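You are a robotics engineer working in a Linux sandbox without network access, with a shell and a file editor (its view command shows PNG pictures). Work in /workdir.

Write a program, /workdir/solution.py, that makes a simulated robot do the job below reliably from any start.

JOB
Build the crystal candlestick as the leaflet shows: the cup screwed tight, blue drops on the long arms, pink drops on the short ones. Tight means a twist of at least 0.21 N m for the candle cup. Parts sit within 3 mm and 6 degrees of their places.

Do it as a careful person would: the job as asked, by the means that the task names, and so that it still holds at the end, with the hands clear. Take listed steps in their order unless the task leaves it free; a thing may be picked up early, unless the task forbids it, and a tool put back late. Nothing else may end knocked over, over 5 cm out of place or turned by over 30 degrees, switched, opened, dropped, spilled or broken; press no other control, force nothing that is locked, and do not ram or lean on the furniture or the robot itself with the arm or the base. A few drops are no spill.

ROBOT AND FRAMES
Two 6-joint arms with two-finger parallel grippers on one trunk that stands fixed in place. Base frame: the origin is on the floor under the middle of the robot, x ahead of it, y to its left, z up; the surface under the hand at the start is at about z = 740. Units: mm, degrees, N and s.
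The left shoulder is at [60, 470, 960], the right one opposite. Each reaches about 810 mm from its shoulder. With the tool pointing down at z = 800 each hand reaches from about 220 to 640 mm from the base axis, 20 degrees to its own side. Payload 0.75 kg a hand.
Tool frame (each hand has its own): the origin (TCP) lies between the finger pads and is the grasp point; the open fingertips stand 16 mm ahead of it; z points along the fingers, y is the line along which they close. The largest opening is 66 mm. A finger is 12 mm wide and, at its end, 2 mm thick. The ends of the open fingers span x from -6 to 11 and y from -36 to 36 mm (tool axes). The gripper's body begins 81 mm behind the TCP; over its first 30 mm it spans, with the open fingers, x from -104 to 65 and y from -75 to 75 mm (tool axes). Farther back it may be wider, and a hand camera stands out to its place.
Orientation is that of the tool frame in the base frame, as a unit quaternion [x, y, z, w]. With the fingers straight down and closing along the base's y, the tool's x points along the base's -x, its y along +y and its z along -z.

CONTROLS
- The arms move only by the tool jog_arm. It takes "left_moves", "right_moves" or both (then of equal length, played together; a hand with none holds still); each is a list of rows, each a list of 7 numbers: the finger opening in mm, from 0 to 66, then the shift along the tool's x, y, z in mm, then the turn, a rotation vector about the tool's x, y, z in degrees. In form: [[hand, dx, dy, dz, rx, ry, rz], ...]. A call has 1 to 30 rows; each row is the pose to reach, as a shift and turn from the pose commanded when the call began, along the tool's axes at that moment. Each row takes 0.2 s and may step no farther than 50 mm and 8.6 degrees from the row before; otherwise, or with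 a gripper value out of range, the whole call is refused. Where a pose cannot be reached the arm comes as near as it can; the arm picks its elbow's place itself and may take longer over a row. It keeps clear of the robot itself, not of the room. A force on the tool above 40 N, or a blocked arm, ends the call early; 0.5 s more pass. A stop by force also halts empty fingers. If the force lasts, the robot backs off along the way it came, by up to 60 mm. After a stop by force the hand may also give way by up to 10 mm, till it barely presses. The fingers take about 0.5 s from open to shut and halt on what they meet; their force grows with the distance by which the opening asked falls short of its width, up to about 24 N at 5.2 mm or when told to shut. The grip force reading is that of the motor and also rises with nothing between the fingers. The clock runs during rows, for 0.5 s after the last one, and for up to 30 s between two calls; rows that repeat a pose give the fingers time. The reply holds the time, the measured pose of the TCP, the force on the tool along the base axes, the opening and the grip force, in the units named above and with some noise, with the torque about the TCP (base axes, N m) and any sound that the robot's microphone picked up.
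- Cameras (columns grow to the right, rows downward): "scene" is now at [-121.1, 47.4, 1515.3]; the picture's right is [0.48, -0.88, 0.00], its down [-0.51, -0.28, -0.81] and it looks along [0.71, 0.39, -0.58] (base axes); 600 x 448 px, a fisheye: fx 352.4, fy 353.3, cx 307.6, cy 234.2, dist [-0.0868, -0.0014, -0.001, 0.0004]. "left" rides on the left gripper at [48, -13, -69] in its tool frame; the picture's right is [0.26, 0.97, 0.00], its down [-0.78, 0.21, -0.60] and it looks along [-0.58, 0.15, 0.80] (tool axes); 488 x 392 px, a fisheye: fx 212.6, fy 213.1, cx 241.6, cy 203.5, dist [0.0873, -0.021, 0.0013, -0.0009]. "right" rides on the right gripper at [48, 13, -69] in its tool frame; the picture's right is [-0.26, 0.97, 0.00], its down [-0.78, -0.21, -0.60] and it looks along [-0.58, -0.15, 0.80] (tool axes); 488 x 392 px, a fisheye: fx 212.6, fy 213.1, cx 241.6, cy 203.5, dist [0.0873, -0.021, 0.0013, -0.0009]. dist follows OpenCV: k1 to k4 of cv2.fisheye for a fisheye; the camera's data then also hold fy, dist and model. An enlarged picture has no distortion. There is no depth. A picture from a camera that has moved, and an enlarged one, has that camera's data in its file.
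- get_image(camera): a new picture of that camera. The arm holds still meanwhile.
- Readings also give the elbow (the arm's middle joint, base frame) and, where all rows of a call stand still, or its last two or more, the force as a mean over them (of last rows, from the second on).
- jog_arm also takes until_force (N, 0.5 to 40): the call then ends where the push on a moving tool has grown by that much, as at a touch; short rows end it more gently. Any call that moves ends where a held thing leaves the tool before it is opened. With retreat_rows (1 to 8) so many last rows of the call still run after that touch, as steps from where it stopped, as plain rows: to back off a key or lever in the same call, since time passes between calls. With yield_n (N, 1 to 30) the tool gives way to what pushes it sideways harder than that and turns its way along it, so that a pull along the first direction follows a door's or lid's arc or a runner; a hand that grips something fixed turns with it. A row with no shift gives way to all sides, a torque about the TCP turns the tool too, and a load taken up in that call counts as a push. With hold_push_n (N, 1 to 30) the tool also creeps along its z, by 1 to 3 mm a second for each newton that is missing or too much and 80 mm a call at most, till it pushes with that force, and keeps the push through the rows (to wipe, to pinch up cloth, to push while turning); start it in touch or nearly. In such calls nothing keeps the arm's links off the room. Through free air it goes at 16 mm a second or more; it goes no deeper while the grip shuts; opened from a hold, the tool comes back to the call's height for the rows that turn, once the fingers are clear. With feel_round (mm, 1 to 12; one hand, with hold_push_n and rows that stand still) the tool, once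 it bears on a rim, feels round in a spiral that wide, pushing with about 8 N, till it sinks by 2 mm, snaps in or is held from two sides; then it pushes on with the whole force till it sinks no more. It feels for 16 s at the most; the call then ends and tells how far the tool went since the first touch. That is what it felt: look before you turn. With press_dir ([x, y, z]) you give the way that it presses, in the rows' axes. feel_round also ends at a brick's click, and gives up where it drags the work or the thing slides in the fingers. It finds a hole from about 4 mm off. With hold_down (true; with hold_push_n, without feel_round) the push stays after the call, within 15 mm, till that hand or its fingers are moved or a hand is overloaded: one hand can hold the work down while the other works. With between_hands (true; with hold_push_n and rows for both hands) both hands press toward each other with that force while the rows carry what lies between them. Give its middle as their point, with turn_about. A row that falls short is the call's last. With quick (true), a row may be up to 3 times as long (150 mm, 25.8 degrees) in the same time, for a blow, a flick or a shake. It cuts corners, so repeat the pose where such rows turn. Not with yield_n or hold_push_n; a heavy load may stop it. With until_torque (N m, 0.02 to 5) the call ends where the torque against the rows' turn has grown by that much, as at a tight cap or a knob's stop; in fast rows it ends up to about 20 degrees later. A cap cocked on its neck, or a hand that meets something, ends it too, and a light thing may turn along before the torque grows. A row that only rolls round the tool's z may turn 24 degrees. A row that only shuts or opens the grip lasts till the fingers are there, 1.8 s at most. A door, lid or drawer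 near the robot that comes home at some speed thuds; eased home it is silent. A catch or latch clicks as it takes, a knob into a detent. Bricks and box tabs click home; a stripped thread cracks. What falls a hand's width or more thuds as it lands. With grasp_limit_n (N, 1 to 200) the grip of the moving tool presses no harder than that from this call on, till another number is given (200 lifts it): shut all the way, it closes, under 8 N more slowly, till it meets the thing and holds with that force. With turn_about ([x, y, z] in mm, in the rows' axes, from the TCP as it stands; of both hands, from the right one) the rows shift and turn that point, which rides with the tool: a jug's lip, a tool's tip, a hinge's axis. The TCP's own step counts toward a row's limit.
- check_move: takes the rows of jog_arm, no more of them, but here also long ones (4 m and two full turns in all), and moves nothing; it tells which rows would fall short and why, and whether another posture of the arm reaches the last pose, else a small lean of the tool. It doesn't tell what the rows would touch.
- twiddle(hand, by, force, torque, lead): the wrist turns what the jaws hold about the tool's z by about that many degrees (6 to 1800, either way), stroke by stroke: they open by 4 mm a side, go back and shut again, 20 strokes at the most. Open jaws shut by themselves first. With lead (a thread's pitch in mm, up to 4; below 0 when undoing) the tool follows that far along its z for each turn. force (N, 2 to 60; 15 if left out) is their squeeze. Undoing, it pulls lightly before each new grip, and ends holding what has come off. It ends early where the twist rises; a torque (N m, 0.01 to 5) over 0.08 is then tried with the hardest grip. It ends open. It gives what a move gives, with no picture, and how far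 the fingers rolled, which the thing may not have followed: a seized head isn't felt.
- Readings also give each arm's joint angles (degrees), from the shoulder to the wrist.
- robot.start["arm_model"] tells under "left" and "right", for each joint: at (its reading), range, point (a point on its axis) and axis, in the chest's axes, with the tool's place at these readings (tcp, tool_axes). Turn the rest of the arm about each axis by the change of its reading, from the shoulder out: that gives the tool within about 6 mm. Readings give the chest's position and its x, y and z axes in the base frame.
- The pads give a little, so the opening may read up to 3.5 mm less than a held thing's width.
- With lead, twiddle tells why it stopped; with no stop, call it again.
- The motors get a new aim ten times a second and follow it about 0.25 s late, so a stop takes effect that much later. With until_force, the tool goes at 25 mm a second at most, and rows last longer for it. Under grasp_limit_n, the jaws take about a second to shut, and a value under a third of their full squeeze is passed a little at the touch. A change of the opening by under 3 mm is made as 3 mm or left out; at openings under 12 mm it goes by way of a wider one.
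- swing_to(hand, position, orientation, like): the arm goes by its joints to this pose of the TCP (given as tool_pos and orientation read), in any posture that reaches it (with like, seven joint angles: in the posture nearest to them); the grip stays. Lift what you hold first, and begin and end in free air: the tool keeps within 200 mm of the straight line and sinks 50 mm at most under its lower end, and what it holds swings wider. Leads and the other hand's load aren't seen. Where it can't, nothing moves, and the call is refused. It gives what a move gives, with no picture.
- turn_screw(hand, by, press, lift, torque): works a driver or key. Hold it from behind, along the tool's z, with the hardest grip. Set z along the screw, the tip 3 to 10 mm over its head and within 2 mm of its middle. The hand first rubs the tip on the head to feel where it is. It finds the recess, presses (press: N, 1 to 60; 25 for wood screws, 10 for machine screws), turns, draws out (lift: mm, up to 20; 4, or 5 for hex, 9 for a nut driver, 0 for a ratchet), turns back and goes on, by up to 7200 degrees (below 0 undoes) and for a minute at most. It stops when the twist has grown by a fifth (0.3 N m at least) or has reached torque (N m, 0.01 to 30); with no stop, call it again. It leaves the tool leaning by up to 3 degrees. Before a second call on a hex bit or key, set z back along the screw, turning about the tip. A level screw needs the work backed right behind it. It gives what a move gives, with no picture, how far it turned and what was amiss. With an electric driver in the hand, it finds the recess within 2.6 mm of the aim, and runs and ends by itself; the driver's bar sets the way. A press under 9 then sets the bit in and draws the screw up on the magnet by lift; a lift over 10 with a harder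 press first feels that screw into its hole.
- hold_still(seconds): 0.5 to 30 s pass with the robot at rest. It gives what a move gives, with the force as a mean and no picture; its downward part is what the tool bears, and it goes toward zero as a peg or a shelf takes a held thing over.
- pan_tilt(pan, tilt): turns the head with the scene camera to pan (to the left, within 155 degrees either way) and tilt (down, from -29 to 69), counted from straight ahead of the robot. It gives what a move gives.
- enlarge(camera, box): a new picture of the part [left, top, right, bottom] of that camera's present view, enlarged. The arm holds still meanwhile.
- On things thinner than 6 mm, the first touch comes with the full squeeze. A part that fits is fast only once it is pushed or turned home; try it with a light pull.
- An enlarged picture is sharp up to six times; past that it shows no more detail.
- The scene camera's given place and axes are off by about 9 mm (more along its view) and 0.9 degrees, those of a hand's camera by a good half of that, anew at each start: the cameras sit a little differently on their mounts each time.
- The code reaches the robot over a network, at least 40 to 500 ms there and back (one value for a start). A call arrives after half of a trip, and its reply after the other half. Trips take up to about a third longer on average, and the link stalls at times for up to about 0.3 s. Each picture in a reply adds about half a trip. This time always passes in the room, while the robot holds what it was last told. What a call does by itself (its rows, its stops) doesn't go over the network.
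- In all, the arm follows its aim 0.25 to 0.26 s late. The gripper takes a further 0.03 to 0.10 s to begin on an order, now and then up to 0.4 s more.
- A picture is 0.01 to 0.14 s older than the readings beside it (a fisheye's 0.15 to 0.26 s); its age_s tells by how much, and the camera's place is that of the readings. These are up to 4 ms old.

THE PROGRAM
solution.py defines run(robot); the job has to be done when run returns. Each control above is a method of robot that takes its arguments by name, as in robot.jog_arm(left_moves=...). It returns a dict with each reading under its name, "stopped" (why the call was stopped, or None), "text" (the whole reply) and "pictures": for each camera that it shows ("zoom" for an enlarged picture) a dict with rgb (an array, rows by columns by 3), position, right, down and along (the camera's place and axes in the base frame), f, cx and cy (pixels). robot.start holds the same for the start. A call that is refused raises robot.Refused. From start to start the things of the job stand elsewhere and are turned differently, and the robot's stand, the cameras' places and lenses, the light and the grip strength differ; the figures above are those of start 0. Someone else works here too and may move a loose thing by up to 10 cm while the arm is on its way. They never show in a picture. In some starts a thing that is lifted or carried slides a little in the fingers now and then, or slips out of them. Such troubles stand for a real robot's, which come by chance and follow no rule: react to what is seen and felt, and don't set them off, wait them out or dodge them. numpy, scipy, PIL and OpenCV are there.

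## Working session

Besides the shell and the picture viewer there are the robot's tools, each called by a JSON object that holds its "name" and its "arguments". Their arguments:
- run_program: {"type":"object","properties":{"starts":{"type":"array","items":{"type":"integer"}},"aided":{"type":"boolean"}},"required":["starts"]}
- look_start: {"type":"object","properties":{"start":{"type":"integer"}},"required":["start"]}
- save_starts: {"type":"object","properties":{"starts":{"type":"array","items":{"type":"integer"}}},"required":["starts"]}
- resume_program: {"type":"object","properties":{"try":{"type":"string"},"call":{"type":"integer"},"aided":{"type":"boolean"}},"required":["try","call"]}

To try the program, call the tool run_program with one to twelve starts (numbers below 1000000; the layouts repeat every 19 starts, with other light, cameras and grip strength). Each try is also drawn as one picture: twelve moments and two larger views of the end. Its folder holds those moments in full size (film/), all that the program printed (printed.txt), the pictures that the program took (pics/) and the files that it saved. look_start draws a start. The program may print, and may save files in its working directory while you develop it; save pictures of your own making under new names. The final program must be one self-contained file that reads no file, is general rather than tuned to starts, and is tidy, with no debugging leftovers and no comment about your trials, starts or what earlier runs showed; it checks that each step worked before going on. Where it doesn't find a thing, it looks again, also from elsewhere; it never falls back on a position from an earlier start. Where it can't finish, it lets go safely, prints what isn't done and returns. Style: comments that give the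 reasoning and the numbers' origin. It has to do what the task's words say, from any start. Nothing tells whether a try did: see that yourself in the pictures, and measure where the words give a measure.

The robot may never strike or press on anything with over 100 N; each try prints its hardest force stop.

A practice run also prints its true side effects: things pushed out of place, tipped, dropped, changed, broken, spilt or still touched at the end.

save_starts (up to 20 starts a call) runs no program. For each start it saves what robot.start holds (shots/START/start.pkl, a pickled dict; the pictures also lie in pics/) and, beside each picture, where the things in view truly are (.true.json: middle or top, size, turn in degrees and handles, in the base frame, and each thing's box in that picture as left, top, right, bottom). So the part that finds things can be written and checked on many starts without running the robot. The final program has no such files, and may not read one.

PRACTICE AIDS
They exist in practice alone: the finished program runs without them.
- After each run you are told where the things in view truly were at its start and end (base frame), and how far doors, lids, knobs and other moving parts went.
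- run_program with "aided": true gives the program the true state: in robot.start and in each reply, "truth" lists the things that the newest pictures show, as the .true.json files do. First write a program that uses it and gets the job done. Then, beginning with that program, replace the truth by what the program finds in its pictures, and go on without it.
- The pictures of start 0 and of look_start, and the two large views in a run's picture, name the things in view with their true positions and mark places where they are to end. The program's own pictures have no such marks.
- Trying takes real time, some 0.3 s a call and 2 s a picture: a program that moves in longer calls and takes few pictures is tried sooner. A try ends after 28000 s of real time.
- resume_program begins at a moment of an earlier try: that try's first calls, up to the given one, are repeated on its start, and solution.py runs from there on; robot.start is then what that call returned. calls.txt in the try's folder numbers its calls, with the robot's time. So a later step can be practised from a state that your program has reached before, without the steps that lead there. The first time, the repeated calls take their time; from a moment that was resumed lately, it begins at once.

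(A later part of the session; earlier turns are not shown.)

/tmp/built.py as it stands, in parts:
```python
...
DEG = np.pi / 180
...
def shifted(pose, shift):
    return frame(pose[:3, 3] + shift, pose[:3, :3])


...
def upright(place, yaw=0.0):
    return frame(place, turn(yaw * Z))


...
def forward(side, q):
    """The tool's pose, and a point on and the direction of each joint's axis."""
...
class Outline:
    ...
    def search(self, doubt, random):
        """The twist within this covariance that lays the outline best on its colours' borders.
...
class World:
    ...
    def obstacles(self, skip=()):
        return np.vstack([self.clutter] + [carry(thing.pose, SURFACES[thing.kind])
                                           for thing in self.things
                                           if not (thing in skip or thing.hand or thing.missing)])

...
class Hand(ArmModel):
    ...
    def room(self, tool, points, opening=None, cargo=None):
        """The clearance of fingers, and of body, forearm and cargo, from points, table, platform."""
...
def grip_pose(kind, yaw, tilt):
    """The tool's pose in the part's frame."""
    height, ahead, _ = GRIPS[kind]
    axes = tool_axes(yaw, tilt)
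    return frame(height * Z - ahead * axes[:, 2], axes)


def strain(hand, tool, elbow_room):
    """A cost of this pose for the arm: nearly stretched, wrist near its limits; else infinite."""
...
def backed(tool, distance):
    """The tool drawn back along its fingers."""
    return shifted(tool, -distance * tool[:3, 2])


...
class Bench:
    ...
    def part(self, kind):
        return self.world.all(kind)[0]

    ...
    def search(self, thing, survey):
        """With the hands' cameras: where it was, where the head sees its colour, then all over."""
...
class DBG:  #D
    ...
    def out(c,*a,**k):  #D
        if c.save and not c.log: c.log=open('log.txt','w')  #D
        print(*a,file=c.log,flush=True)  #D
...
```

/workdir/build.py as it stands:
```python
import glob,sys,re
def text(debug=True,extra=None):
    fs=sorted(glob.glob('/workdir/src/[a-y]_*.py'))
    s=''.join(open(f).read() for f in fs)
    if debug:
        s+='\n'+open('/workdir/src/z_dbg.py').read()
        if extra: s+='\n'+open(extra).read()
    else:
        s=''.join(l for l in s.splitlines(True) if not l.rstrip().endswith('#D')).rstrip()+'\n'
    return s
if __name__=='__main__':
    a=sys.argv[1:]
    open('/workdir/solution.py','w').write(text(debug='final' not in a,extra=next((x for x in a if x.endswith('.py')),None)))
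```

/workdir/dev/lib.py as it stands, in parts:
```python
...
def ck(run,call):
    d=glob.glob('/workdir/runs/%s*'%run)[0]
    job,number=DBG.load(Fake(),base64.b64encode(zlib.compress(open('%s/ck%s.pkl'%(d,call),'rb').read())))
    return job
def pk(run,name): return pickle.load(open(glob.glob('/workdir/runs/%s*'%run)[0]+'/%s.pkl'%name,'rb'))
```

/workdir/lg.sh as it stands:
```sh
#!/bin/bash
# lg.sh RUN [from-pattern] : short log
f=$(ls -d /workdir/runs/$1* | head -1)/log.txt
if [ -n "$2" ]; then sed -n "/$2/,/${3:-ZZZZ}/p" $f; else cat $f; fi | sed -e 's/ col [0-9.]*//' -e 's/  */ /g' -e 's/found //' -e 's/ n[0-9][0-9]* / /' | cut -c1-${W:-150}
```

```bash
cd /workdir && W=175 ./lg.sh 026_start12 "MARK hang blue drop 2" "call 466" | cut -c1-150 | head -40; python3 - <<'E'
import sys; sys.path.insert(0,'dev')
from lib import *
last={}
for f in pk('026_start12','fits'):
    for u in f['truth'] or []:
        if u['name']=='long prism drop' and abs(u['centre'][0]-332)<15 and u['centre'][2]<800 or u['name']=='drop holder' and u['centre'][0]<400:
            k=(tuple(u['centre']),u['yaw'],u['tilt'])
            if last.get(u['name'])!=k: print(f['n'],u['name'],k); last[u['name']]=k
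E
```

```text
== call 433 t 667 MARK hang blue drop 2 None
== call 433 t 667 MARK drop cost 1.0 hook 0 None
== call 433 t 667 take blue right tilt 10.0
 fit#175 right blue 0.92 mah 0.7 [ 0.7 -0.3 1.6 0.6 -0.4 0.2] err [ 2.2 -5.8 -0.1] yaw -0 tilt 1/0
 fit#176 right blue 0.89 mah 2.2 [-0.4 0.2 0.5 0.1 0. 0.1] err [ 2.2 -6.1 -0.1] yaw -1 tilt 1/0
 fit#177 right blue 0.94 mah 2.8 [ 0.4 0.1 -0.6 0. -0. -0.1] err [ 2.2 -5.9 -0.1] yaw -0 tilt 1/0
 settled 4 [ 5.9 8.8 7. 1.3 -0.8 0.6]
 width 0.0
== call 444 t 683 SETBACK hang blue drop 2 the fingers shut to 0 mm on the blue drop
 fit#178 scene foot 0.90 mah 0.9 [ 0.4 2.2 9.7 -0. -0.3 -0.3] err [ 3.2 -5.9 -0.5] yaw -0 tilt 0/0
 fit#179 scene candle 1.00 mah 0.2 [ 0.3 0.8 6.8 -0.1 -0.5 -0.4] err [ 4.5 -6.4 0.6] yaw 2 tilt 0/0
 fit#180 scene blue holder 0.94 mah 3.7 [ 3.1 1.5 17.8 -0. -0.5 -0.5] 
 fit#181 scene pink holder 0.94 mah 0.0 [-0.3 -0.3 -2.4 -0. 0. 0. ] 
== call 451 t 695 MARK hang blue drop 2 None
== call 451 t 695 MARK drop cost 1.0 hook 0 None
== call 451 t 695 take blue right tilt 10.0
 fit#182 right blue 0.51 mah 13.2 [ 1.6 3.8 9.6 -0.1 -0.8 -0.1] err [ 4.9 -6.4 -0.1] yaw 23 tilt 1/14
 fit#183 right blue 0.40 mah 4.8 REJECTED [-0.4 0.1 1.3 0.1 -0.5 0. ] 
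 fit#184 right blue 0.46 mah 4.4 REJECTED [-0.2 -0.5 4.7 0.1 -3.2 2.7] 
== call 456 t 703 SETBACK hang blue drop 2 the blue drop is not where it was
 fit#185 scene foot 0.95 mah 1.1 [0.8 2.5 1.4 0.1 0.3 0.4] err [ 0.8 -7.1 -0.5] yaw -1 tilt 0/0
 fit#186 scene candle 1.00 mah 0.4 [ 0.1 0.6 5.5 -0.1 -1.4 -1.4] err [ 4.6 -6.3 0.6] yaw 4 tilt 0/0
 fit#187 scene blue holder 0.89 mah 0.6 [ 0.7 2.9 6.2 0. -0.3 -0.2] 
 fit#188 scene pink holder 0.98 mah 0.2 [-0.9 -0.3 -4.4 -0. 0. -0. ] 
== call 463 t 715 MARK hang blue drop 2 None
== call 463 t 715 MARK drop cost 0.9 hook 0 None
== call 463 t 715 take blue right tilt 10.0
 fit#189 right blue 0.32 mah 3.8 REJECTED [ 0.4 3.5 3.2 0.1 -1.8 1.7] 
 fit#190 right blue 0.50 mah 6.3 REJECTED [ 0.5 -0.3 7.2 0. -2.7 2. ] 
== call 466 t 721 SETBACK hang blue drop 2 the blue drop is not where it was
== call 472 t 731 MARK hang blue drop 2 None
== call 472 t 731 MARK drop cost 1.0 hook 0 None
== call 472 t 731 take blue right tilt 10.0
 fit#195 right blue 0.34 mah 2.0 REJECTED [-0.3 2.8 3.1 0.1 -1.5 1.1] 
 fit#196 right blue 0.42 mah 8.2 REJECTED [-0.5 0.9 6.3 -0.2 -8.9 8.4] 
== call 475 t 737 SETBACK hang blue drop 2 the blue drop is not where it was
 fit#197 scene foot 0.89 mah 0.6 [-1.2 2.3 9.4 -0. 0. -0. ] err [ 3. -5.9 -0.5] yaw -0 tilt 0/0
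 fit#198 scene candle 1.00 mah 0.2 [-0. 0.6 5.4 -0.1 -0.8 -0.8] err [ 4.5 -6.3 0.6] yaw 7 tilt 0/0
 fit#199 scene blue holder 0.87 mah 0.6 [0.8 1.7 7.3 0. 0. 0. ] 
 fit#200 scene pink holder 0.98 mah 0.2 [-1.1 -0.2 -5.7 -0. -0. -0. ] 
1 long prism drop ((329.0, -91.0, 789.0), -6.0, 0)
4 drop holder ((352.0, -93.0, 753.0), -96.0, 0)
150 long prism drop ((328.0, -90.0, 789.0), -6.0, 0)
150 drop holder ((351.0, -93.0, 753.0), -96.0, 0)
178 long prism drop ((335.0, -92.0, 789.0), -29.0, 14)
```

```bash
cd /workdir && python3 - <<'E'
import sys; sys.path.insert(0,'dev')
from lib import *
M=pk('026_start12','moves')
for m in M:
    if 664<m['clock']<686 and m['side']=='right': print(m['clock'],m['n'],'q',m['q']/DEG,'aim-q',(m['aim']-m['q'])/DEG,forward('right',m['q'])[0][:3,3].round(),m['F'],m['w'])
E
sed -n 434,441p runs/026_start12/calls.txt | cut -c1-300
```

```text
667.4 18 q [ 67.39  28.28  75.1   10.09  57.66 -38.82] aim-q [ 1.73 -2.37 -1.94  1.24  3.03 -4.22] [245.  51. 940.] [5.0, 11.4, -0.7] 33.9
673.7 23 q [ 62.41  20.06  95.08 -12.23  60.46  72.55] aim-q [ 1.2  -2.18 -1.62  0.22  1.32 -4.82] [300. -90. 898.] [4.0, 8.1, -1.5] 33.9
675.9 7 q [ 61.09  25.26  96.67 -12.17  54.24  72.72] aim-q [ 1.02 -0.88 -1.71  0.41  1.17 -5.22] [308. -91. 851.] [0.2, 0.9, 3.2] 33.9
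677.9 6 q [ 60.15  28.7   97.62 -12.84  49.81  73.07] aim-q [ 1.1  -0.9  -1.91  0.42  1.63 -5.53] [315. -93. 821.] [0.8, 1.2, 2.4] 33.9
679.0 2 q [ 59.9   29.11  96.97 -12.46  50.63  71.92] aim-q [ 1.21 -1.11 -2.37  0.17  1.53 -5.14] [316. -94. 820.] [-4.7, -6.9, 1.2] 33.9
680.0 2 q [ 59.92  29.18  96.73 -12.39  50.72  72.1 ] aim-q [ 1.13 -1.13 -2.41  0.48  1.59 -4.77] [317. -93. 821.] [-3.9, -7.3, 0.5] 33.9
681.0 2 q [ 59.76  29.26  96.55 -12.79  50.71  72.76] aim-q [ 1.22 -1.18 -2.5   0.46  1.71 -5.25] [319. -93. 821.] [-2.4, -5.0, 1.3] 33.9
682.0 2 q [ 59.71  29.26  96.12 -12.75  51.2   72.14] aim-q [ 1.23 -2.1  -2.33  0.55  1.35 -5.51] [320. -92. 823.] [-1.9, -2.4, -3.4] 33.9
683.3 4 q [ 59.87  29.18  97.36 -12.49  51.1   72.48] aim-q [ 1.35 -2.01 -1.76  0.33  1.28 -5.19] [315. -98. 818.] [3.3, 5.6, -3.1] 0.0
434 673.7 s jog_arm
435 673.7 s enlarge
436 675.9 s jog_arm
437 676.0 s enlarge
438 677.9 s jog_arm
439 678.0 s enlarge
440 679.0 s jog_arm
441 680.0 s jog_arm
```

```bash
cd /workdir && python3 - <<'E'
import sys; sys.path.insert(0,'dev')
from lib import *
M=pk('026_start12','moves')
for m in M:
    if 636<m['clock']<668 and m['side']=='right': print(m['clock'],m['n'],'q',(m['q']/DEG).round(),'aim-q',((m['aim']-m['q'])/DEG).round(1),forward('right',m['q'])[0][:3,3].round(),m['w'])
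# how often is the aim out of step, in all runs?
for d in sorted(glob.glob('runs/02[36]_*')):
    M=pk(d[5:],'moves'); bad=[(m['clock'],m['side'][0]) for m in M if not m['o'] and (abs(m['aim']-m['q'])/DEG>[1.0,4.5,4,2,2.5,3.5]).any()]
    print(d[5:],len(bad),bad[:6])
E
W=175 ./lg.sh 026_start12 "MARK hang blue drop 1" "MARK hang blue drop 2" | grep -v fit | cut -c1-130
```

```text
639.2 18 q [ 67.  29.  74.  10.  58. -39.] aim-q [ 1.8 -2.5 -1.8  1.2  2.7 -4. ] [250.  51. 942.] 33.9
644.2 19 q [ 77.  48.  37. -11.  90.  50.] aim-q [ 2.4 -2.8  1.4  0.1 -0.5 -3.4] [230.  84. 949.] 33.9
646.5 7 q [ 76.  47.  47. -11.  80.  50.] aim-q [ 2.4 -2.2  0.7  0.   0.1 -3.6] [241.  83. 903.] 33.9
648.5 6 q [ 75.  49.  48. -11.  77.  50.] aim-q [ 2.5 -2.5  1.8 -0.1 -0.4 -3. ] [247.  86. 877.] 33.9
649.6 2 q [ 76.  49.  48. -11.  77.  50.] aim-q [ 2.6 -4.2  1.7  0.1 -0.6 -3.6] [243.  86. 876.] 33.9
651.0 4 q [ 76.  49.  48. -11.  77.  50.] aim-q [ 2.3 -3.3  1.1  0.4 -0.3 -3.7] [244.  86. 877.] 18.9
652.8 6 q [ 76.  49.  46. -11.  79.  50.] aim-q [ 2.3 -4.3  1.5  0.3 -0.7 -3.6] [244.  86. 887.] 18.9
653.8 2 q [ 76.  49.  48. -11.  78.  51.] aim-q [ 2.5 -4.7  2.3  0.1 -0.6 -3.3] [240.  86. 882.] 18.9
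654.8 2 q [ 75.  48.  49. -11.  77.  50.] aim-q [ 2.4 -4.2  1.4  0.1 -0.1 -3.3] [243.  84. 883.] 18.9
655.7 2 q [ 76.  48.  48. -11.  77.  50.] aim-q [ 2.4 -2.6  0.8  0.1 -0.  -3.6] [239.  85. 884.] 18.9
656.7 2 q [ 76.  49.  48. -11.  78.  50.] aim-q [ 2.2 -3.5  1.4  0.2 -0.6 -3.6] [241.  85. 886.] 18.9
658.8 7 q [ 76.  49.  49. -11.  76.  51.] aim-q [ 2.3 -2.6  1.8  0.  -0.5 -3.2] [240.  84. 876.] 18.9
660.3 4 q [ 76.  49.  49. -11.  77.  51.] aim-q [ 2.3 -3.4  1.5  0.4 -0.4 -3.5] [240.  84. 876.] 33.9
662.7 9 q [ 76.  47.  45. -11.  83.  50.] aim-q [ 2.5 -4.6  1.3  0.1 -0.1 -3.5] [232.  83. 918.] 33.9
667.4 18 q [ 67.  28.  75.  10.  58. -39.] aim-q [ 1.7 -2.4 -1.9  1.2  3.  -4.2] [245.  51. 940.] 33.9
023_start1 2 [(366.0, 'r'), (1284.7, 'l')]
023_start2 0 []
023_start7 1 [(286.0, 'r')]
023_start9 0 []
026_start10 49 [(177.6, 'l'), (180.1, 'l'), (181.3, 'l'), (182.3, 'l'), (183.3, 'l'), (184.3, 'l')]
026_start11 0 []
026_start12 91 [(305.2, 'r'), (307.2, 'r'), (309.6, 'r'), (310.8, 'r'), (311.8, 'r'), (312.7, 'r')]
026_start18 0 []
026_start3 1 [(1311.1, 'r')]
026_start5 2 [(351.8, 'r'), (354.2, 'r')]
026_start6 0 []
026_start8 0 []
== call 367 t 590 MARK hang blue drop 1 None
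== call 367 t 590 MARK drop cost 0.9 hook 6 None
== call 367 t 590 take blue right tilt 10.0
 settled 4 [ 1.6 -2. -0.3 -0.5 0.1 1. ]
 width 18.9
 settled 4 [ 0.1 0.7 1.2 0.6 -0.3 -0.5]
 before TRUE r-L 7.9 off 1.4 ringz 1.0 yaw 0 tilt 1/0
 settled 1 [-0.4 -0.2 0.4 0.1 -0.1 -0.1]
 threaded TRUE r-L -10.4 off 0.3 ringz 1.0 yaw -1 tilt 1/0
 lowered TRUE r-L -11.8 off -0.2 ringz -5.0 yaw -1 tilt 1/0
 first look [-2.5 1.3 0.2] 2.7
 along 0.22555081145423353 tilt 20.0
 released [-2.6 1.5 0.2] [-2.8 0.1 0.1] 2.8 TRUE r-L -10.9 off 1.6 ringz -5.0 yaw -1 tilt 3/0
== call 409 t 639 take blue right tilt 10.0
 settled 1 [ 0.1 -0.4 -1. 0.1 -0.1 -0.5]
 width 18.9
 settled 4 [-0.1 -0.8 -2.3 -0.1 -0. -0. ]
 threaded TRUE r-L -9.1 off 0.7 ringz 6.0 yaw -1 tilt 3/0
 lowered TRUE r-L -7.7 off 1.2 ringz -5.0 yaw -1 tilt 3/0
 first look [0.7 0.9 0. ] 2.0
 along 0.22317409864679214 tilt 20.0
 released [0.8 1.1 0.1] [0.5 0.1 0.1] 2.1 TRUE r-L -7.7 off 1.2 ringz -5.0 yaw -1 tilt 2/0
== call 433 t 667 MARK hang blue drop 2 None
```

```bash
cd /workdir && python3 - <<'E'
import sys; sys.path.insert(0,'dev')
from lib import *
for run,a,b in(('026_start12',292,311),('026_start5',345,358),('023_start1',362,369)):
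  M=pk(run,'moves'); print(run)
  for m in M:
    if a<m['clock']<b and m['side']=='right': print(m['clock'],m['n'],'q',(m['q']/DEG).round(),'aim-q',((m['aim']-m['q'])/DEG).round(1),forward('right',m['q'])[0][:3,3].round(),m['w'])
E
W=175 ./lg.sh 026_start12 | grep -E "call 1[6-9][0-9]" | cut -c1-130; ls runs/026_start12 | grep -v "^f[0-9]\|^ck"
```

```text
026_start12
292.5 7 q [ 43.  55.  52. -17.  57.  47.] aim-q [-0.3 -0.3 -1.1  0.2 -0.1 -0.4] [552. -83. 806.] 52.8
294.5 6 q [ 42.  61.  47. -17.  56.  47.] aim-q [-0.  -1.   0.1 -0.2 -0.8  0.4] [565. -84. 775.] 52.8
295.7 2 q [ 42.  61.  47. -17.  56.  47.] aim-q [ 0.2 -2.7  1.3 -0.3 -0.7  0.2] [565. -83. 774.] 52.8
296.8 2 q [ 42.  61.  48. -17.  55.  47.] aim-q [ 0.1 -2.9  0.7 -0.  -0.5 -0. ] [562. -84. 771.] 52.8
297.7 2 q [ 42.  60.  48. -17.  55.  46.] aim-q [ 0.  -2.6  0.4 -0.1 -0.1  0.2] [562. -84. 774.] 52.8
299.1 4 q [ 42.  60.  48. -17.  55.  46.] aim-q [ 0.  -1.7  0.3 -0.2 -0.5  0.2] [562. -83. 776.] 31.1
300.9 6 q [ 42.  58.  47. -16.  59.  45.] aim-q [-0.1 -2.8 -0.1 -0.1 -0.4 -0.1] [561. -83. 804.] 31.1
305.2 22 q [65. 62. 15. -5. 83.  9.] aim-q [ 2.2 -1.4 -4.5  1.3  2.9 -3.9] [347. 116. 930.] 31.1
307.2 5 q [66. 61. 19. -5. 81.  9.] aim-q [ 2.6  0.4 -7.6  1.2  4.5 -3.9] [343. 116. 914.] 31.1
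309.6 7 q [66. 49. 42. -5. 70. 10.] aim-q [ 2.3 -3.1 -1.3  1.2  1.2 -4.1] [328. 102. 917.] 31.1
310.8 2 q [67. 49. 42. -5. 70.  9.] aim-q [ 2.4 -2.7 -2.8  1.5  1.9 -4.2] [325. 103. 922.] 31.1
026_start5
347.8 17 q [ 51.  43.  49.   9.  72. -22.] aim-q [-0.  -0.1 -1.8 -0.   0.7  0.4] [416.  16. 939.] 30.0
351.8 17 q [66. 60. 15. -0. 85.  5.] aim-q [-0.1  1.5 -5.  -0.1  1.8  0.1] [321. 121. 951.] 30.0
354.2 5 q [66. 61. 19.  0. 83.  5.] aim-q [-0.2  1.9 -8.3 -0.   4.  -0. ] [320. 121. 918.] 30.0
356.8 7 q [66. 50. 40.  0. 73.  5.] aim-q [ 0.2 -2.4 -0.3 -0.4 -0.1  0.3] [312. 104. 923.] 30.0
023_start1
366.0 23 q [59. 59. 14.  0. 98.  2.] aim-q [ 0.1  1.2 -4.1  0.   1.6 -0.1] [367.  50. 953.] 30.2
== call 160 t 266 MARK over round bead None
== call 170 t 279 MARK put on the long bead None
== call 170 t 279 take long bead right tilt 20.0
== call 182 t 301 bring long bead
== call 194 t 314 MARK over long bead None
calls.txt
film
film.png
fits.pkl
log.txt
moves.pkl
pics
printed.txt
solution.py
```

```bash
cd /workdir && python3 - <<'E'
import glob,re,numpy as np
S=[]
for d in sorted(glob.glob('runs/02[0-6]_*')):
    try: L=open(d+'/log.txt').read().splitlines()
    except: continue
    kind=None; out=[]
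    for l in L:
        m=re.search(r' take (.*?) (left|right) tilt',l)
        if m: kind=m.group(1); held=False
        if 'width' in l: held=True
        m=re.match(r'\s*fit#(\d+) \w+ (.*?) n\d.*?\[(.*?)\]',l)
        if m and kind and held and m.group(2)==kind:
            t=np.array(m.group(3).split(),float); held=False
            if abs(t[:3]).max()>2.2 or abs(t[3:]).max()>4 or 'REJ' in l: out.append('#%s %s %s%s'%(m.group(1),kind,t,' REJ'*('REJ' in l)))
        m=re.search(r'settled \d \[(.*)\]',l)
        if m and 'start10' not in d and 'start12' not in d: S.append(np.linalg.norm(np.array(m.group(1).split(),float)*[1,1,.5,.7,.7,.44]))
    if out: print(d[5:],'; '.join(out))
print(len(S),np.percentile(S,[50,90,99,100]))
E
```

```text
021_start17 #167 candle [-0.5 -0.  -2.7  1.5  0.2 -0.2]
022_start0 #43 foot [-0.2 -0.8  4.7 -1.8  0.   0.1]
022_start3 #48 long bead [ 0.5  2.8 -1.2  2.8 -0.7 -0.8]; #125 pink [ 0.2 -0.3 -3.1  0.8  1.  -1.5]; #162 candle [ 0.5  0.2 -1.7  0.5  0.2  0.2] REJ
022_start4 #130 pink [-1.3 -1.   0.3 -3.7  2.2  1.3] REJ
022_start5 #60 long bead [ 0.2  0.5  0.5  0.3 -0.1 -0.2] REJ
022_start6 #55 long bead [ 0.2  0.2  2.6 -1.5  0.1 -0.1]; #158 candle [-0.5 -0.6 -2.4  1.2  0.4 -0.4]
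023_start1 #48 round bead [-0.1  1.   4.9  1.4  0.4  0.5]; #280 candle [ 0.5  0.1 -2.4  0.6 -0.3 -0.2]
023_start2 #37 cup [-0.7  2.6  1.5 -0.9 -0.2 -0. ]; #215 pink [-0.  -0.3 -2.4  1.1  0.7 -1.1]
023_start7 #44 foot [-0.5  1.6  4.  -2.  -1.4  0.3]; #49 round bead [ 0.7 -3.4  7.3  2.2  0.3  0.2]
026_start12 #28 round bead [ 0.3 -2.2  3.9  2.1  0.3  0.2]; #72 long bead [ 0.   3.  -1.3 -1.4  0.   0.5]
026_start3 #306 candle [-0.3  1.  -3.   1.2  0.8 -0.1]
026_start5 #322 candle [-0.5  1.3 -3.4  1.   0.1  0. ]
026_start6 #43 round bead [ 0.1 -0.5  2.4 -1.5  0.1 -0.2]
026_start8 #303 candle [ 0.4  0.8 -2.5  0.8 -0.5 -0.2]
700 [ 0.73571143  1.30319725  2.30426972 84.66318352]
```

```bash
cd /workdir && grep MARK runs/026_start18/log.txt | head -4; python3 - <<'E'
import sys; sys.path.insert(0,'dev')
from lib import *
job=ck('026_start18',75); DBG.quiet=2
t=job.part('round bead'); P=job.world.obstacles([t]); print(t.place, job.part('foot').place)
R=[]
for hand in job.hands:
  for tilt in range(0,75,5):
    for yaw in range(-90,180,5):
        tool=upright(t.place)@grip_pose(t.kind,yaw*DEG,tilt*DEG); T=[tool,backed(tool,50),shifted(tool,30*Z)]
        s=max(strain(hand,x,10) for x in T)
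        if np.isfinite(s):
            g=np.min([hand.room(x,P,66) for x in T],0); R.append((min(g[0]-3,g[1]-8),hand.name,tilt,yaw,g.round(1),round(s,1)))
for r in sorted(R,key=lambda r:-r[0])[:8]: print(r)
E
```

```text
== call 0 t 0 MARK find the parts None
== call 55 t 103 MARK stand the foot within reach None
== call 75 t 147 MARK put on the round bead None
== call 81 t 162 MARK put on the round bead None
[ 599.38 -103.72  740.02] [308.25  21.24 739.99]
(np.float64(-0.8321922052243451), 'right', 35, -15, array([ 2.2, 15.4]), np.float64(2.8))
(np.float64(-0.8321922052243451), 'right', 40, -15, array([ 2.2, 16.9]), np.float64(2.2))
(np.float64(-0.8321922052243451), 'right', 45, -15, array([ 2.2, 10.9]), np.float64(2.1))
(np.float64(-3.903760090274318), 'right', 30, -10, array([-0.9, 11. ]), np.float64(2.3))
(np.float64(-3.903760090274318), 'right', 35, -10, array([-0.9, 11.4]), np.float64(1.5))
(np.float64(-3.903760090274318), 'right', 40, -10, array([-0.9, 12.4]), np.float64(1.2))
(np.float64(-3.903760090274332), 'right', 45, -10, array([-0.9, 10.3]), np.float64(1.1))
(np.float64(-7.329470209817373), 'right', 50, -10, array([-0.9,  0.7]), np.float64(1.2))
```

```bash
cd /workdir && wc -l src/*.py && cat src/a_head.py src/f_hand.py
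```

```text
   154 src/a_head.py
   134 src/b_shapes.py
   214 src/c_see.py
   334 src/d_world.py
   118 src/e_survey.py
   280 src/f_hand.py
   182 src/g_plan.py
   258 src/h_bench.py
   399 src/i_job.py
    84 src/z_dbg.py
  2157 total
"""Builds the crystal candlestick of the leaflet.

The arms' readings are off by millimetres and degrees, so nothing is taken on trust: the outlines
of the parts are fitted in enlarged pictures, and one Kalman filter learns from these fits where
the parts are and how arms and cameras differ from their readings. All lengths are in mm and all
angles in radians, unless multiplied by DEG.
"""
import itertools
from collections import Counter
from functools import partial

import cv2
import numpy as np
from scipy.spatial import ConvexHull
from scipy.spatial.transform import Rotation

DEG = np.pi / 180
TABLE = 740.0
X, Y, Z = np.eye(3)
SIDES = ('left', 'right')


class Setback(Exception):
    """A step did not work out; the message says what was seen or felt."""


# ---------------------------------------------------------------- frames

def turn(vector):
    return cv2.Rodrigues(np.asarray(vector, float))[0]


def frame(place=(0, 0, 0), axes=np.eye(3)):
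    pose = np.eye(4)
    pose[:3, :3], pose[:3, 3] = axes, place
    return pose


def inverse(pose):
    return frame(-pose[:3, 3] @ pose[:3, :3], pose[:3, :3].T)


def carry(pose, points):
    return np.asarray(points, float) @ pose[:3, :3].T + pose[:3, 3]


def shifted(pose, shift):
    return frame(pose[:3, 3] + shift, pose[:3, :3])


def nudged(pose, twist):
    """The pose shifted by twist[:3] and turned by twist[3:] about its own origin."""
    return frame(pose[:3, 3] + twist[:3], turn(twist[3:]) @ pose[:3, :3])


def between(first, second):
    """The twist that nudges the first pose into the second."""
    spin = Rotation.from_matrix(second[:3, :3] @ first[:3, :3].T).as_rotvec()
    return np.r_[second[:3, 3] - first[:3, 3], spin]


def upright(place, yaw=0.0):
    return frame(place, turn(yaw * Z))


def heading(vector):
    return np.arctan2(vector[1], vector[0])


def level(angle):
    return np.array([np.cos(angle), np.sin(angle), 0.0])


def on_table(pose):
    """The pose set straight and onto the table."""
    return upright([pose[0, 3], pose[1, 3], TABLE], heading(pose[:, 0]))


def wrapped(angle, period=2 * np.pi):
    return (angle + period / 2) % period - period / 2


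def lean_of(pose):
    return np.arccos(np.clip(pose[2, 2], -1, 1))


def tool_axes(yaw, tilt):
    """Fingers closing level and leaning by tilt toward the heading yaw, the camera behind them."""
    return turn(yaw * Z) @ turn(-tilt * Y) @ np.diag([-1.0, 1.0, -1.0])


def lever(point, axes=np.eye(3)):
    """Maps a twist about this point, along these axes, to the same twist about the origin."""
    matrix = np.zeros((6, 6))
    matrix[:3, :3] = matrix[3:, 3:] = axes
    matrix[:3, 3:] = np.cross(point, axes.T).T
    return matrix


def spread(shift, spin):
    """Standard deviations of a twist from mm and degrees, one or three of each."""
    return np.r_[np.ones(3) * shift, np.ones(3) * spin * DEG]


# ---------------------------------------------------------------- arm geometry

# From robot.start["arm_model"]: shoulder to elbow to wrist to TCP. The elbow sits 60 mm off the
# upper arm's line, which bends the zero of two joints by 11.2 degrees.
UPPER_ARM, FOREARM, HAND, ELBOW_BEND = 305.9, 300.0, 199.7, 11.22 * DEG
SHOULDER = {'left': np.array([60.0, 470.0, 960.0]), 'right': np.array([60.0, -470.0, 960.0])}
MIRROR = {'left': -1, 'right': 1}
# The joints' ranges less a margin. The wrist stays bent, because its two rolls line up at zero.
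JOINT_LOW = np.array([-120, -95, 14, -100, 14, -168]) * DEG
JOINT_HIGH = np.array([120, 67, 150, 100, 120, 168]) * DEG


def forward(side, q):
    """The tool's pose, and a point on and the direction of each joint's axis."""
    sign, shoulder = MIRROR[side], SHOULDER[side]
    upper = turn(sign * q[0] * Z) @ turn((q[1] + ELBOW_BEND) * Y)
    elbow = shoulder + UPPER_ARM * upper[:, 2]
    fore = upper @ turn((q[2] - ELBOW_BEND) * Y) @ turn(sign * q[3] * Z)
    wrist = elbow + FOREARM * fore[:, 2]
    tool = fore @ turn(q[4] * Y) @ turn(sign * q[5] * Z)
    points = np.array([shoulder, shoulder, elbow, wrist, wrist, wrist])
    axes = np.array([sign * Z, upper[:, 1], upper[:, 1], sign * fore[:, 2], fore[:, 1],
                     sign * tool[:, 2]])
    return frame(wrist + HAND * tool[:, 2], tool), points, axes


def joints_for(side, pose):
    """Joint angles, elbow up, for this pose; beyond its reach the elbow comes out straight."""
    sign = MIRROR[side]
    wrist = pose[:3, 3] - HAND * pose[:3, 2] - SHOULDER[side]
    bend = np.arccos(np.clip((wrist @ wrist - UPPER_ARM ** 2 - FOREARM ** 2)
                             / (2 * UPPER_ARM * FOREARM), -1, 1))
    pitch = (np.arctan2(np.hypot(wrist[0], wrist[1]), wrist[2])
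             - np.arctan2(FOREARM * np.sin(bend), UPPER_ARM + FOREARM * np.cos(bend)))
    rest = (turn(heading(wrist) * Z) @ turn((pitch + bend) * Y)).T @ pose[:3, :3]
    return np.array([sign * heading(wrist), pitch - ELBOW_BEND, bend + ELBOW_BEND,
                     sign * heading(rest[:, 2]), np.arccos(np.clip(rest[2, 2], -1, 1)),
                     sign * np.arctan2(rest[2, 1], -rest[2, 0])])


def gravity_load(tool, points, axes, payload=0.0):
    """Rough weight torque on each joint in N m, for links of about 1 kg each."""
    masses = ((1.0, (points[0] + points[2]) / 2, 2), (1.0, (points[2] + points[3]) / 2, 3),
              (1.0, carry(tool, [10, 0, -110]), 6), (payload, tool[:3, 3], 6))
    load = np.zeros(6)
    for mass, centre, count in masses:
        load[:count] -= 0.00981 * mass * np.cross(axes, centre - points)[:count, 2]
    return load


# ---------------------------------------------------------------- moving an arm

# A joint stays behind its aim by a band of friction against its last direction of travel, by a
# share of its load (per N m) and by a rest. These are first guesses; each move refines them.
LAG = np.array([[0.12, 0.74, 0.38, 0.12, 0.16, 0.13], [0, -0.115, -0.1, -0.5, -0.4, 0], [0] * 6]).T * DEG
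LAG_DOUBT = np.array([[0.03, 0.12, 0.08, 0.04, 0.05, 0.04], [0, 0.02, 0.03, 0.2, 0.2, 0], [0.1] * 6]).T * DEG
LAG_SCATTER = np.array([0.08, 0.12, 0.18, 0.17, 0.2, 0.18]) * DEG
STIFFNESS = np.array([4.0, 4.2, 3.0, 0.7, 0.7, 0.15]) / DEG      # N m per radian
ROLL_FRICTION = 0.05                                              # N m
ROW_SHIFT, ROW_TURN = 28.0, 5.5 * DEG     # a row's limits, less room for the friction bands
OPEN = 66.0


def within_range(q):
    return bool(((q >= JOINT_LOW) & (q <= JOINT_HIGH)).all())


class Hand(ArmModel):
    """An arm that is steered by its joints' readings and keeps clear of what the world holds."""

    def __init__(self, robot, world, side):
        super().__init__(world.errors, side, robot.start)
        self.robot, self.world, self.held, self.grip = robot, world, None, OPEN
        self.reply, self.parked, self.adrift = robot.start, False, True
        self.aim = self.wanted = self.q               # joint angles: as commanded, as meant
        self.way = np.zeros(6)                        # -1 to 1: where in its friction band
        self.lags, self.lags_cov = LAG.copy(), LAG_DOUBT[..., None] ** 2 * np.eye(3)

    def take(self, reply):
        self.reply, self.opening = reply, reply[self.name + '_grip_width']
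        self.q = joints_for(self.name, self.pose_in(reply))
        return reply

    def causes(self, q):
        return np.c_[self.way, gravity_load(*forward(self.name, q), self.payload), np.ones(6)]

    def lag(self, q):
        """How far the aim has to lead for the joints to get to q on their present way."""
        return (self.lags * self.causes(q)).sum(1)

    def learn(self):
        """A Kalman step for the lag of each joint that has just been driven in free air."""
        causes = self.causes(self.q)
        self.lags_cov[:, 2, 2] += (0.3 * LAG_SCATTER) ** 2
        for k in np.flatnonzero(abs(self.way) == 1):
            push = self.lags_cov[k] @ causes[k]
            gain = push / (causes[k] @ push + LAG_SCATTER[k] ** 2)
            miss = self.aim[k] - self.q[k] - self.lags[k] @ causes[k]
            self.lags[k] += gain * np.clip(miss, -DEG, DEG)
            self.lags_cov[k] -= np.outer(gain, push)

    def send(self, aims, **options):
        """One call of jog_arm through these commanded joint angles."""
        origin = inverse(forward(self.name, self.aim)[0])
        rows = [[float(self.grip), *(between(np.eye(4), origin @ forward(self.name, aim)[0])
                                     / spread(1, 1)).round(3).tolist()] for aim in aims]
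        before = self.q  #D
        self.take(self.robot.jog_arm(**{self.name + '_moves': rows}, **options))
        self.aim = aims[-1]
        DBG.move(self, before, len(rows), options)  #D
        if self.reply['stopped']:
            self.lost_aim()
        return self.reply

    def lost_aim(self):
        """After a call that chose its own end, the aim is only known to lie near the readings."""
        self.way[:], self.wanted, self.aim, self.adrift = 0, self.q, self.q, True

    def swing(self, q):
        """In free air: to these readings by the robot's own path, which leaves the aim known."""
        self.way[:] = 0
        aim = q + self.lag(q)
        pose = forward(self.name, aim)[0]
        self.take(self.robot.swing_to(
            hand=self.name, position=pose[:3, 3].tolist(), like=np.insert(aim / DEG, 2, 0).tolist(),
            orientation=Rotation.from_matrix(pose[:3, :3]).as_quat().tolist()))
        self.aim, self.wanted, self.adrift = aim, self.q, False

    def aims_along(self, corners, pace):
        """An aim for each row along straight lines through these readings, easing in and out."""
        corners = np.vstack([self.wanted, corners])
        # Each call's aim scatters by a millimetre or so; a joint that has nowhere to go is left
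        # in the middle of its friction band, where that doesn't stir it.
        self.way[np.ptp(corners, axis=0) < 0.1 * DEG] = 0
        rows = [0.0]
        for first, second in zip(corners, corners[1:]):
            poses = [forward(self.name, q)[0] for q in np.linspace(first, second, 3)]
            steps = np.array([between(*poses[:2]), between(*poses[1:])])
            rows.append(rows[-1] + 1e-6 + 2 / pace * max(
                np.linalg.norm(steps[:, :3], axis=1).max() / ROW_SHIFT,
                np.linalg.norm(steps[:, 3:], axis=1).max() / ROW_TURN))
        count = int(np.ceil(rows[-1] + 1.2))
        speeds = np.minimum(np.minimum(np.arange(count) + 1.5, np.arange(count, 0, -1) - 0.2), 2)
        aims = []
        for stop in np.cumsum(speeds) / speeds.sum() * rows[-1]:
            q = np.array([np.interp(stop, rows, column) for column in corners.T])
            self.way = np.clip(self.way + (q - self.wanted) / (0.08 * DEG), -1, 1)
            self.wanted = q
            aims.append(q + self.lag(q))
        return aims + aims[-1:] * 2     # time to come to rest, as pictures are a quarter second old

    def follow(self, legs, pace, learn=True):
        aims = [aim for leg in legs for aim in self.aims_along(leg, pace)]
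        self.parked = False
        for part in np.array_split(aims, int(np.ceil(len(aims) / 30))):
            if self.send(part)['stopped']:
                raise Setback(f"the {self.name} arm was stopped: {self.reply['stopped']}")
        if learn and not self.adrift:
            self.learn()

    def line_to(self, tool):
        """Joint readings along a straight line to this true pose; None if any is out of range."""
        start = self.tool_at(self.wanted)
        twist = between(start, tool)
        count = 1 + int(max(np.linalg.norm(twist[:3]) / 12, np.linalg.norm(twist[3:]) / (8 * DEG)))
        line = [self.joints_to(nudged(start, twist * (k + 1) / count)) for k in range(count)]
        return line if all(within_range(q) or k == 0 for k, q in enumerate(line)) else None

    def move(self, tool, pace=0.5, learn=True):
        self.follow([self.line_to(tool) or [self.joints_to(tool)]], pace, learn)

    def settle(self, tool, within=1.0, tries=4):
        """Works the tool to this true pose against friction; returns how far off it stays."""
        goal = self.joints_to(tool)
        for attempt in range(tries + 1):
            miss = between(self.tool, tool)
            off = np.linalg.norm(miss * [1, 1, 0.5, 40, 40, 25])
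            if off <= within or attempt == tries:
                DBG.say('      settled', attempt, miss / spread(1, 1))  #D
                return off
            _, points, axes = forward(self.name, self.q)
            reach = np.linalg.norm(np.cross(axes, tool[:3, 3] - points), axis=1) + 25
            wrong = abs(goal - self.q) * reach > within / 2
            self.way, self.wanted = np.sign(goal - self.q) * wrong, np.where(wrong, goal, self.q)
            self.send([self.wanted + self.lag(goal)] * 2)
            self.learn()

    def press(self, force, rows=3):
        """From rest against something firm: bears straight down on it with this force (N)."""
        tool, points, axes = forward(self.name, self.q)
        torques = -force * np.cross(axes, tool[:3, 3] - points)[:, 2] / 1000
        self.way, self.wanted = np.clip(torques * 4, -1, 1), self.q
        last = self.q + self.lag(self.q) + torques / STIFFNESS
        return self.send([*np.linspace(self.aim, last, rows + 1)[1:], last])

    def roll(self, angle, step, **options):
        """Turns the last joint alone; clockwise as seen from the wrist if the angle is positive."""
        turns = np.linspace(0, angle, 1 + int(np.ceil(abs(angle) / step)))[1:]
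        for part in np.array_split(turns, int(np.ceil(max(abs(angle) / (170 * DEG), len(turns) / 30)))):
            steps = (part - part[0] + turns[0])[:, None] * np.eye(6)[5] * MIRROR[self.name]
            self.wanted = self.wanted + steps[-1]
            if self.send(self.aim + steps, **options)['stopped']:
                break
        return self.reply

    def twist(self):
        """The torque (N m) with which the wrist turns clockwise, beyond its own friction.

        The reading scatters by 0.035 N m, so it is averaged with what the joint's lag tells.
        """
        lag = MIRROR[self.name] * (self.aim - self.q)[5] * STIFFNESS[5]
        read = -np.dot(self.reply[self.name + '_ft_torque'], self.tool[:3, 2])
        DBG.say('      twist lag %.3f read %.2f' % (lag, read), self.reply[self.name + '_contact_force'], self.opening, self.reply[self.name + '_gripper_force'])  #D
        return (2 * lag + read) / 3 - ROLL_FRICTION

    def fingers(self, opening, rows=4):
        """Opens or shuts the fingers while the arm rests where it is."""
        self.grip, self.way[:], self.wanted = opening, 0, self.q
        self.send([self.q + self.lag(self.q)] * rows)

    def grips(self, kind):
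        """Whether the fingers have shut to that part's width, less what the pads give."""
        return -5 < self.opening - GRIPS[kind][2] < 3

    def room(self, tool, points, opening=None, cargo=None):
        """The clearance of fingers, and of body, forearm and cargo, from points, table, platform."""
        opening = self.opening if opening is None else opening
        _, joints, _ = forward(self.name, joints_for(self.name, tool))
        along = np.clip((points - joints[2]) @ (joints[3] - joints[2]) / FOREARM ** 2, 0, 1)
        forearm = np.linalg.norm(points - joints[2] - np.outer(along, joints[3] - joints[2]), axis=1)
        near = carry(inverse(tool), points[np.linalg.norm(points - carry(tool, -60 * Z), axis=1) < 240])
        bulk = [(piece, np.eye(4)) for piece in HAND_BODY]
        if cargo:
            bulk.append((HULLS[cargo[0]], cargo[1]))
        gaps = []
        for solids in (finger_solids(np.eye(4), opening), bulk):
            corners = np.vstack([carry(tool @ pose, piece.corners) for piece, pose in solids])
            gaps.append(min([corners[:, 2].min() - TABLE, PLATFORM.distance(corners).min()]
                            + [piece.distance(carry(inverse(pose), near)).min(initial=60)
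                               for piece, pose in solids]))
        return gaps[0], min(gaps[1], forearm.min(initial=500) - 45)

    def route(self, goal):
        """Corners in joint space of a free path to these readings: direct, else over the top."""
        points = self.world.obstacles()
        cargo = (self.held.kind, self.held.own) if self.held else None
        error = self.tool @ inverse(forward(self.name, self.q)[0])

        def gap(q):
            tool = error @ forward(self.name, q)[0]
            return min(self.room(tool, points, self.grip or None, cargo)), tool[:3, 3]

        def free(first, second, margin):
            """The margin has to be kept all along, but toward the ends it narrows to theirs."""
            share, length = 0.0, np.abs((second - first) * [600, 600, 500, 200, 200, 120]).sum() + 1
            while share < 1:
                room, place = gap(first + share * (second - first))
                needed = min(margin, *(min(0.8 * least, least) - 1 + np.linalg.norm(place - end) / 5
                                       for least, end in ends))
                if room < needed:
                    return False
                share += (room - needed + max(needed / 2, 4)) / length
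            return True

        def raised(q, shift):
            pose = shifted(forward(self.name, q)[0], shift)
            return np.clip(joints_for(self.name, pose), JOINT_LOW, JOINT_HIGH)

        start = self.wanted
        ends = gap(start), gap(goal)
        for margin in (30, 15):
            if free(start, goal, margin):
                return [goal]
            for attempt in range(40):
                shifts = ((attempt % 5 + 1) * 35 * Z
                          + (attempt > 4) * self.world.random.normal(0, 35, (2, 3)))
                up, over = raised(start, shifts[0]), raised(goal, shifts[1])
                for path in ([over, goal], [up, goal], [up, over, goal]):
                    legs = list(zip([start] + path, path))
                    if all(free(*leg, margin) for leg in legs[::-1]):
                        return path
        raise Setback(f'no free way for the {self.name} arm')

    def travel(self, tool):
        if self.adrift:
            self.swing(self.q)
        # The arm trails its aim and would cut the corners, so it comes to rest at each.
        self.follow([[corner] for corner in self.route(self.joints_to(tool))],
                    0.7 if self.held else 1.0)

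    def park(self):
        """Out to its own side, where it neither hides the table nor hinders the other arm."""
        if not self.parked:
            self.travel(self.parking())
            self.parked = True

    def parking(self):
        return frame([330, -500 * MIRROR[self.name], 1050], tool_axes(0, 0))

    def picture(self, points, margin=0.0, widest=150):
        if self.white is None:
            self.white = table_colour(self.robot.get_image(camera=self.name)['pictures'][self.name]['rgb'])
        self.age()
        return Picture(self, enlarge(self.robot, self, points, margin, widest), self.white)

    def sees(self, point):
        """Whether the point lies within 45 degrees of the camera's axis and near enough to tell."""
        ahead = carry(inverse(self.eye), point)
        return np.hypot(ahead[0], ahead[1]) < ahead[2] and np.linalg.norm(ahead) < 450

    def look(self, thing, part=None, least=0.5):
        """Takes a picture of the thing, or of some points of it, and fits it."""
        return self.world.fit(self.picture_of(thing, part), thing, least)

    def picture_of(self, thing, part=None, margin=5.0):
        """The picture leaves the more margin, the less sure the thing's place is."""
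        points = (np.vstack([carry(pose, piece.corners) for piece, pose in thing.marks()[0]])
                  if part is None else carry(thing.pose, part))
        rates = np.linalg.solve(lever(points.mean(0)), thing.rates() - self.eye_rates())[:3]
        doubt = np.sqrt(np.trace(rates @ self.errors.cov @ rates.T) / 2)
        return self.picture(points, margin + 2.5 * doubt)

    def look_at_fingers(self):
        """With the empty fingers half shut, so that both tips fit into one sharp picture."""
        self.fingers(24.0)
        tips = carry(self.tool, block((-10, 10), (-22, 22), (-12, 16)))
        self.world.fit(self.picture(tips, 12), Fingertips(self))
        self.grip = OPEN
```

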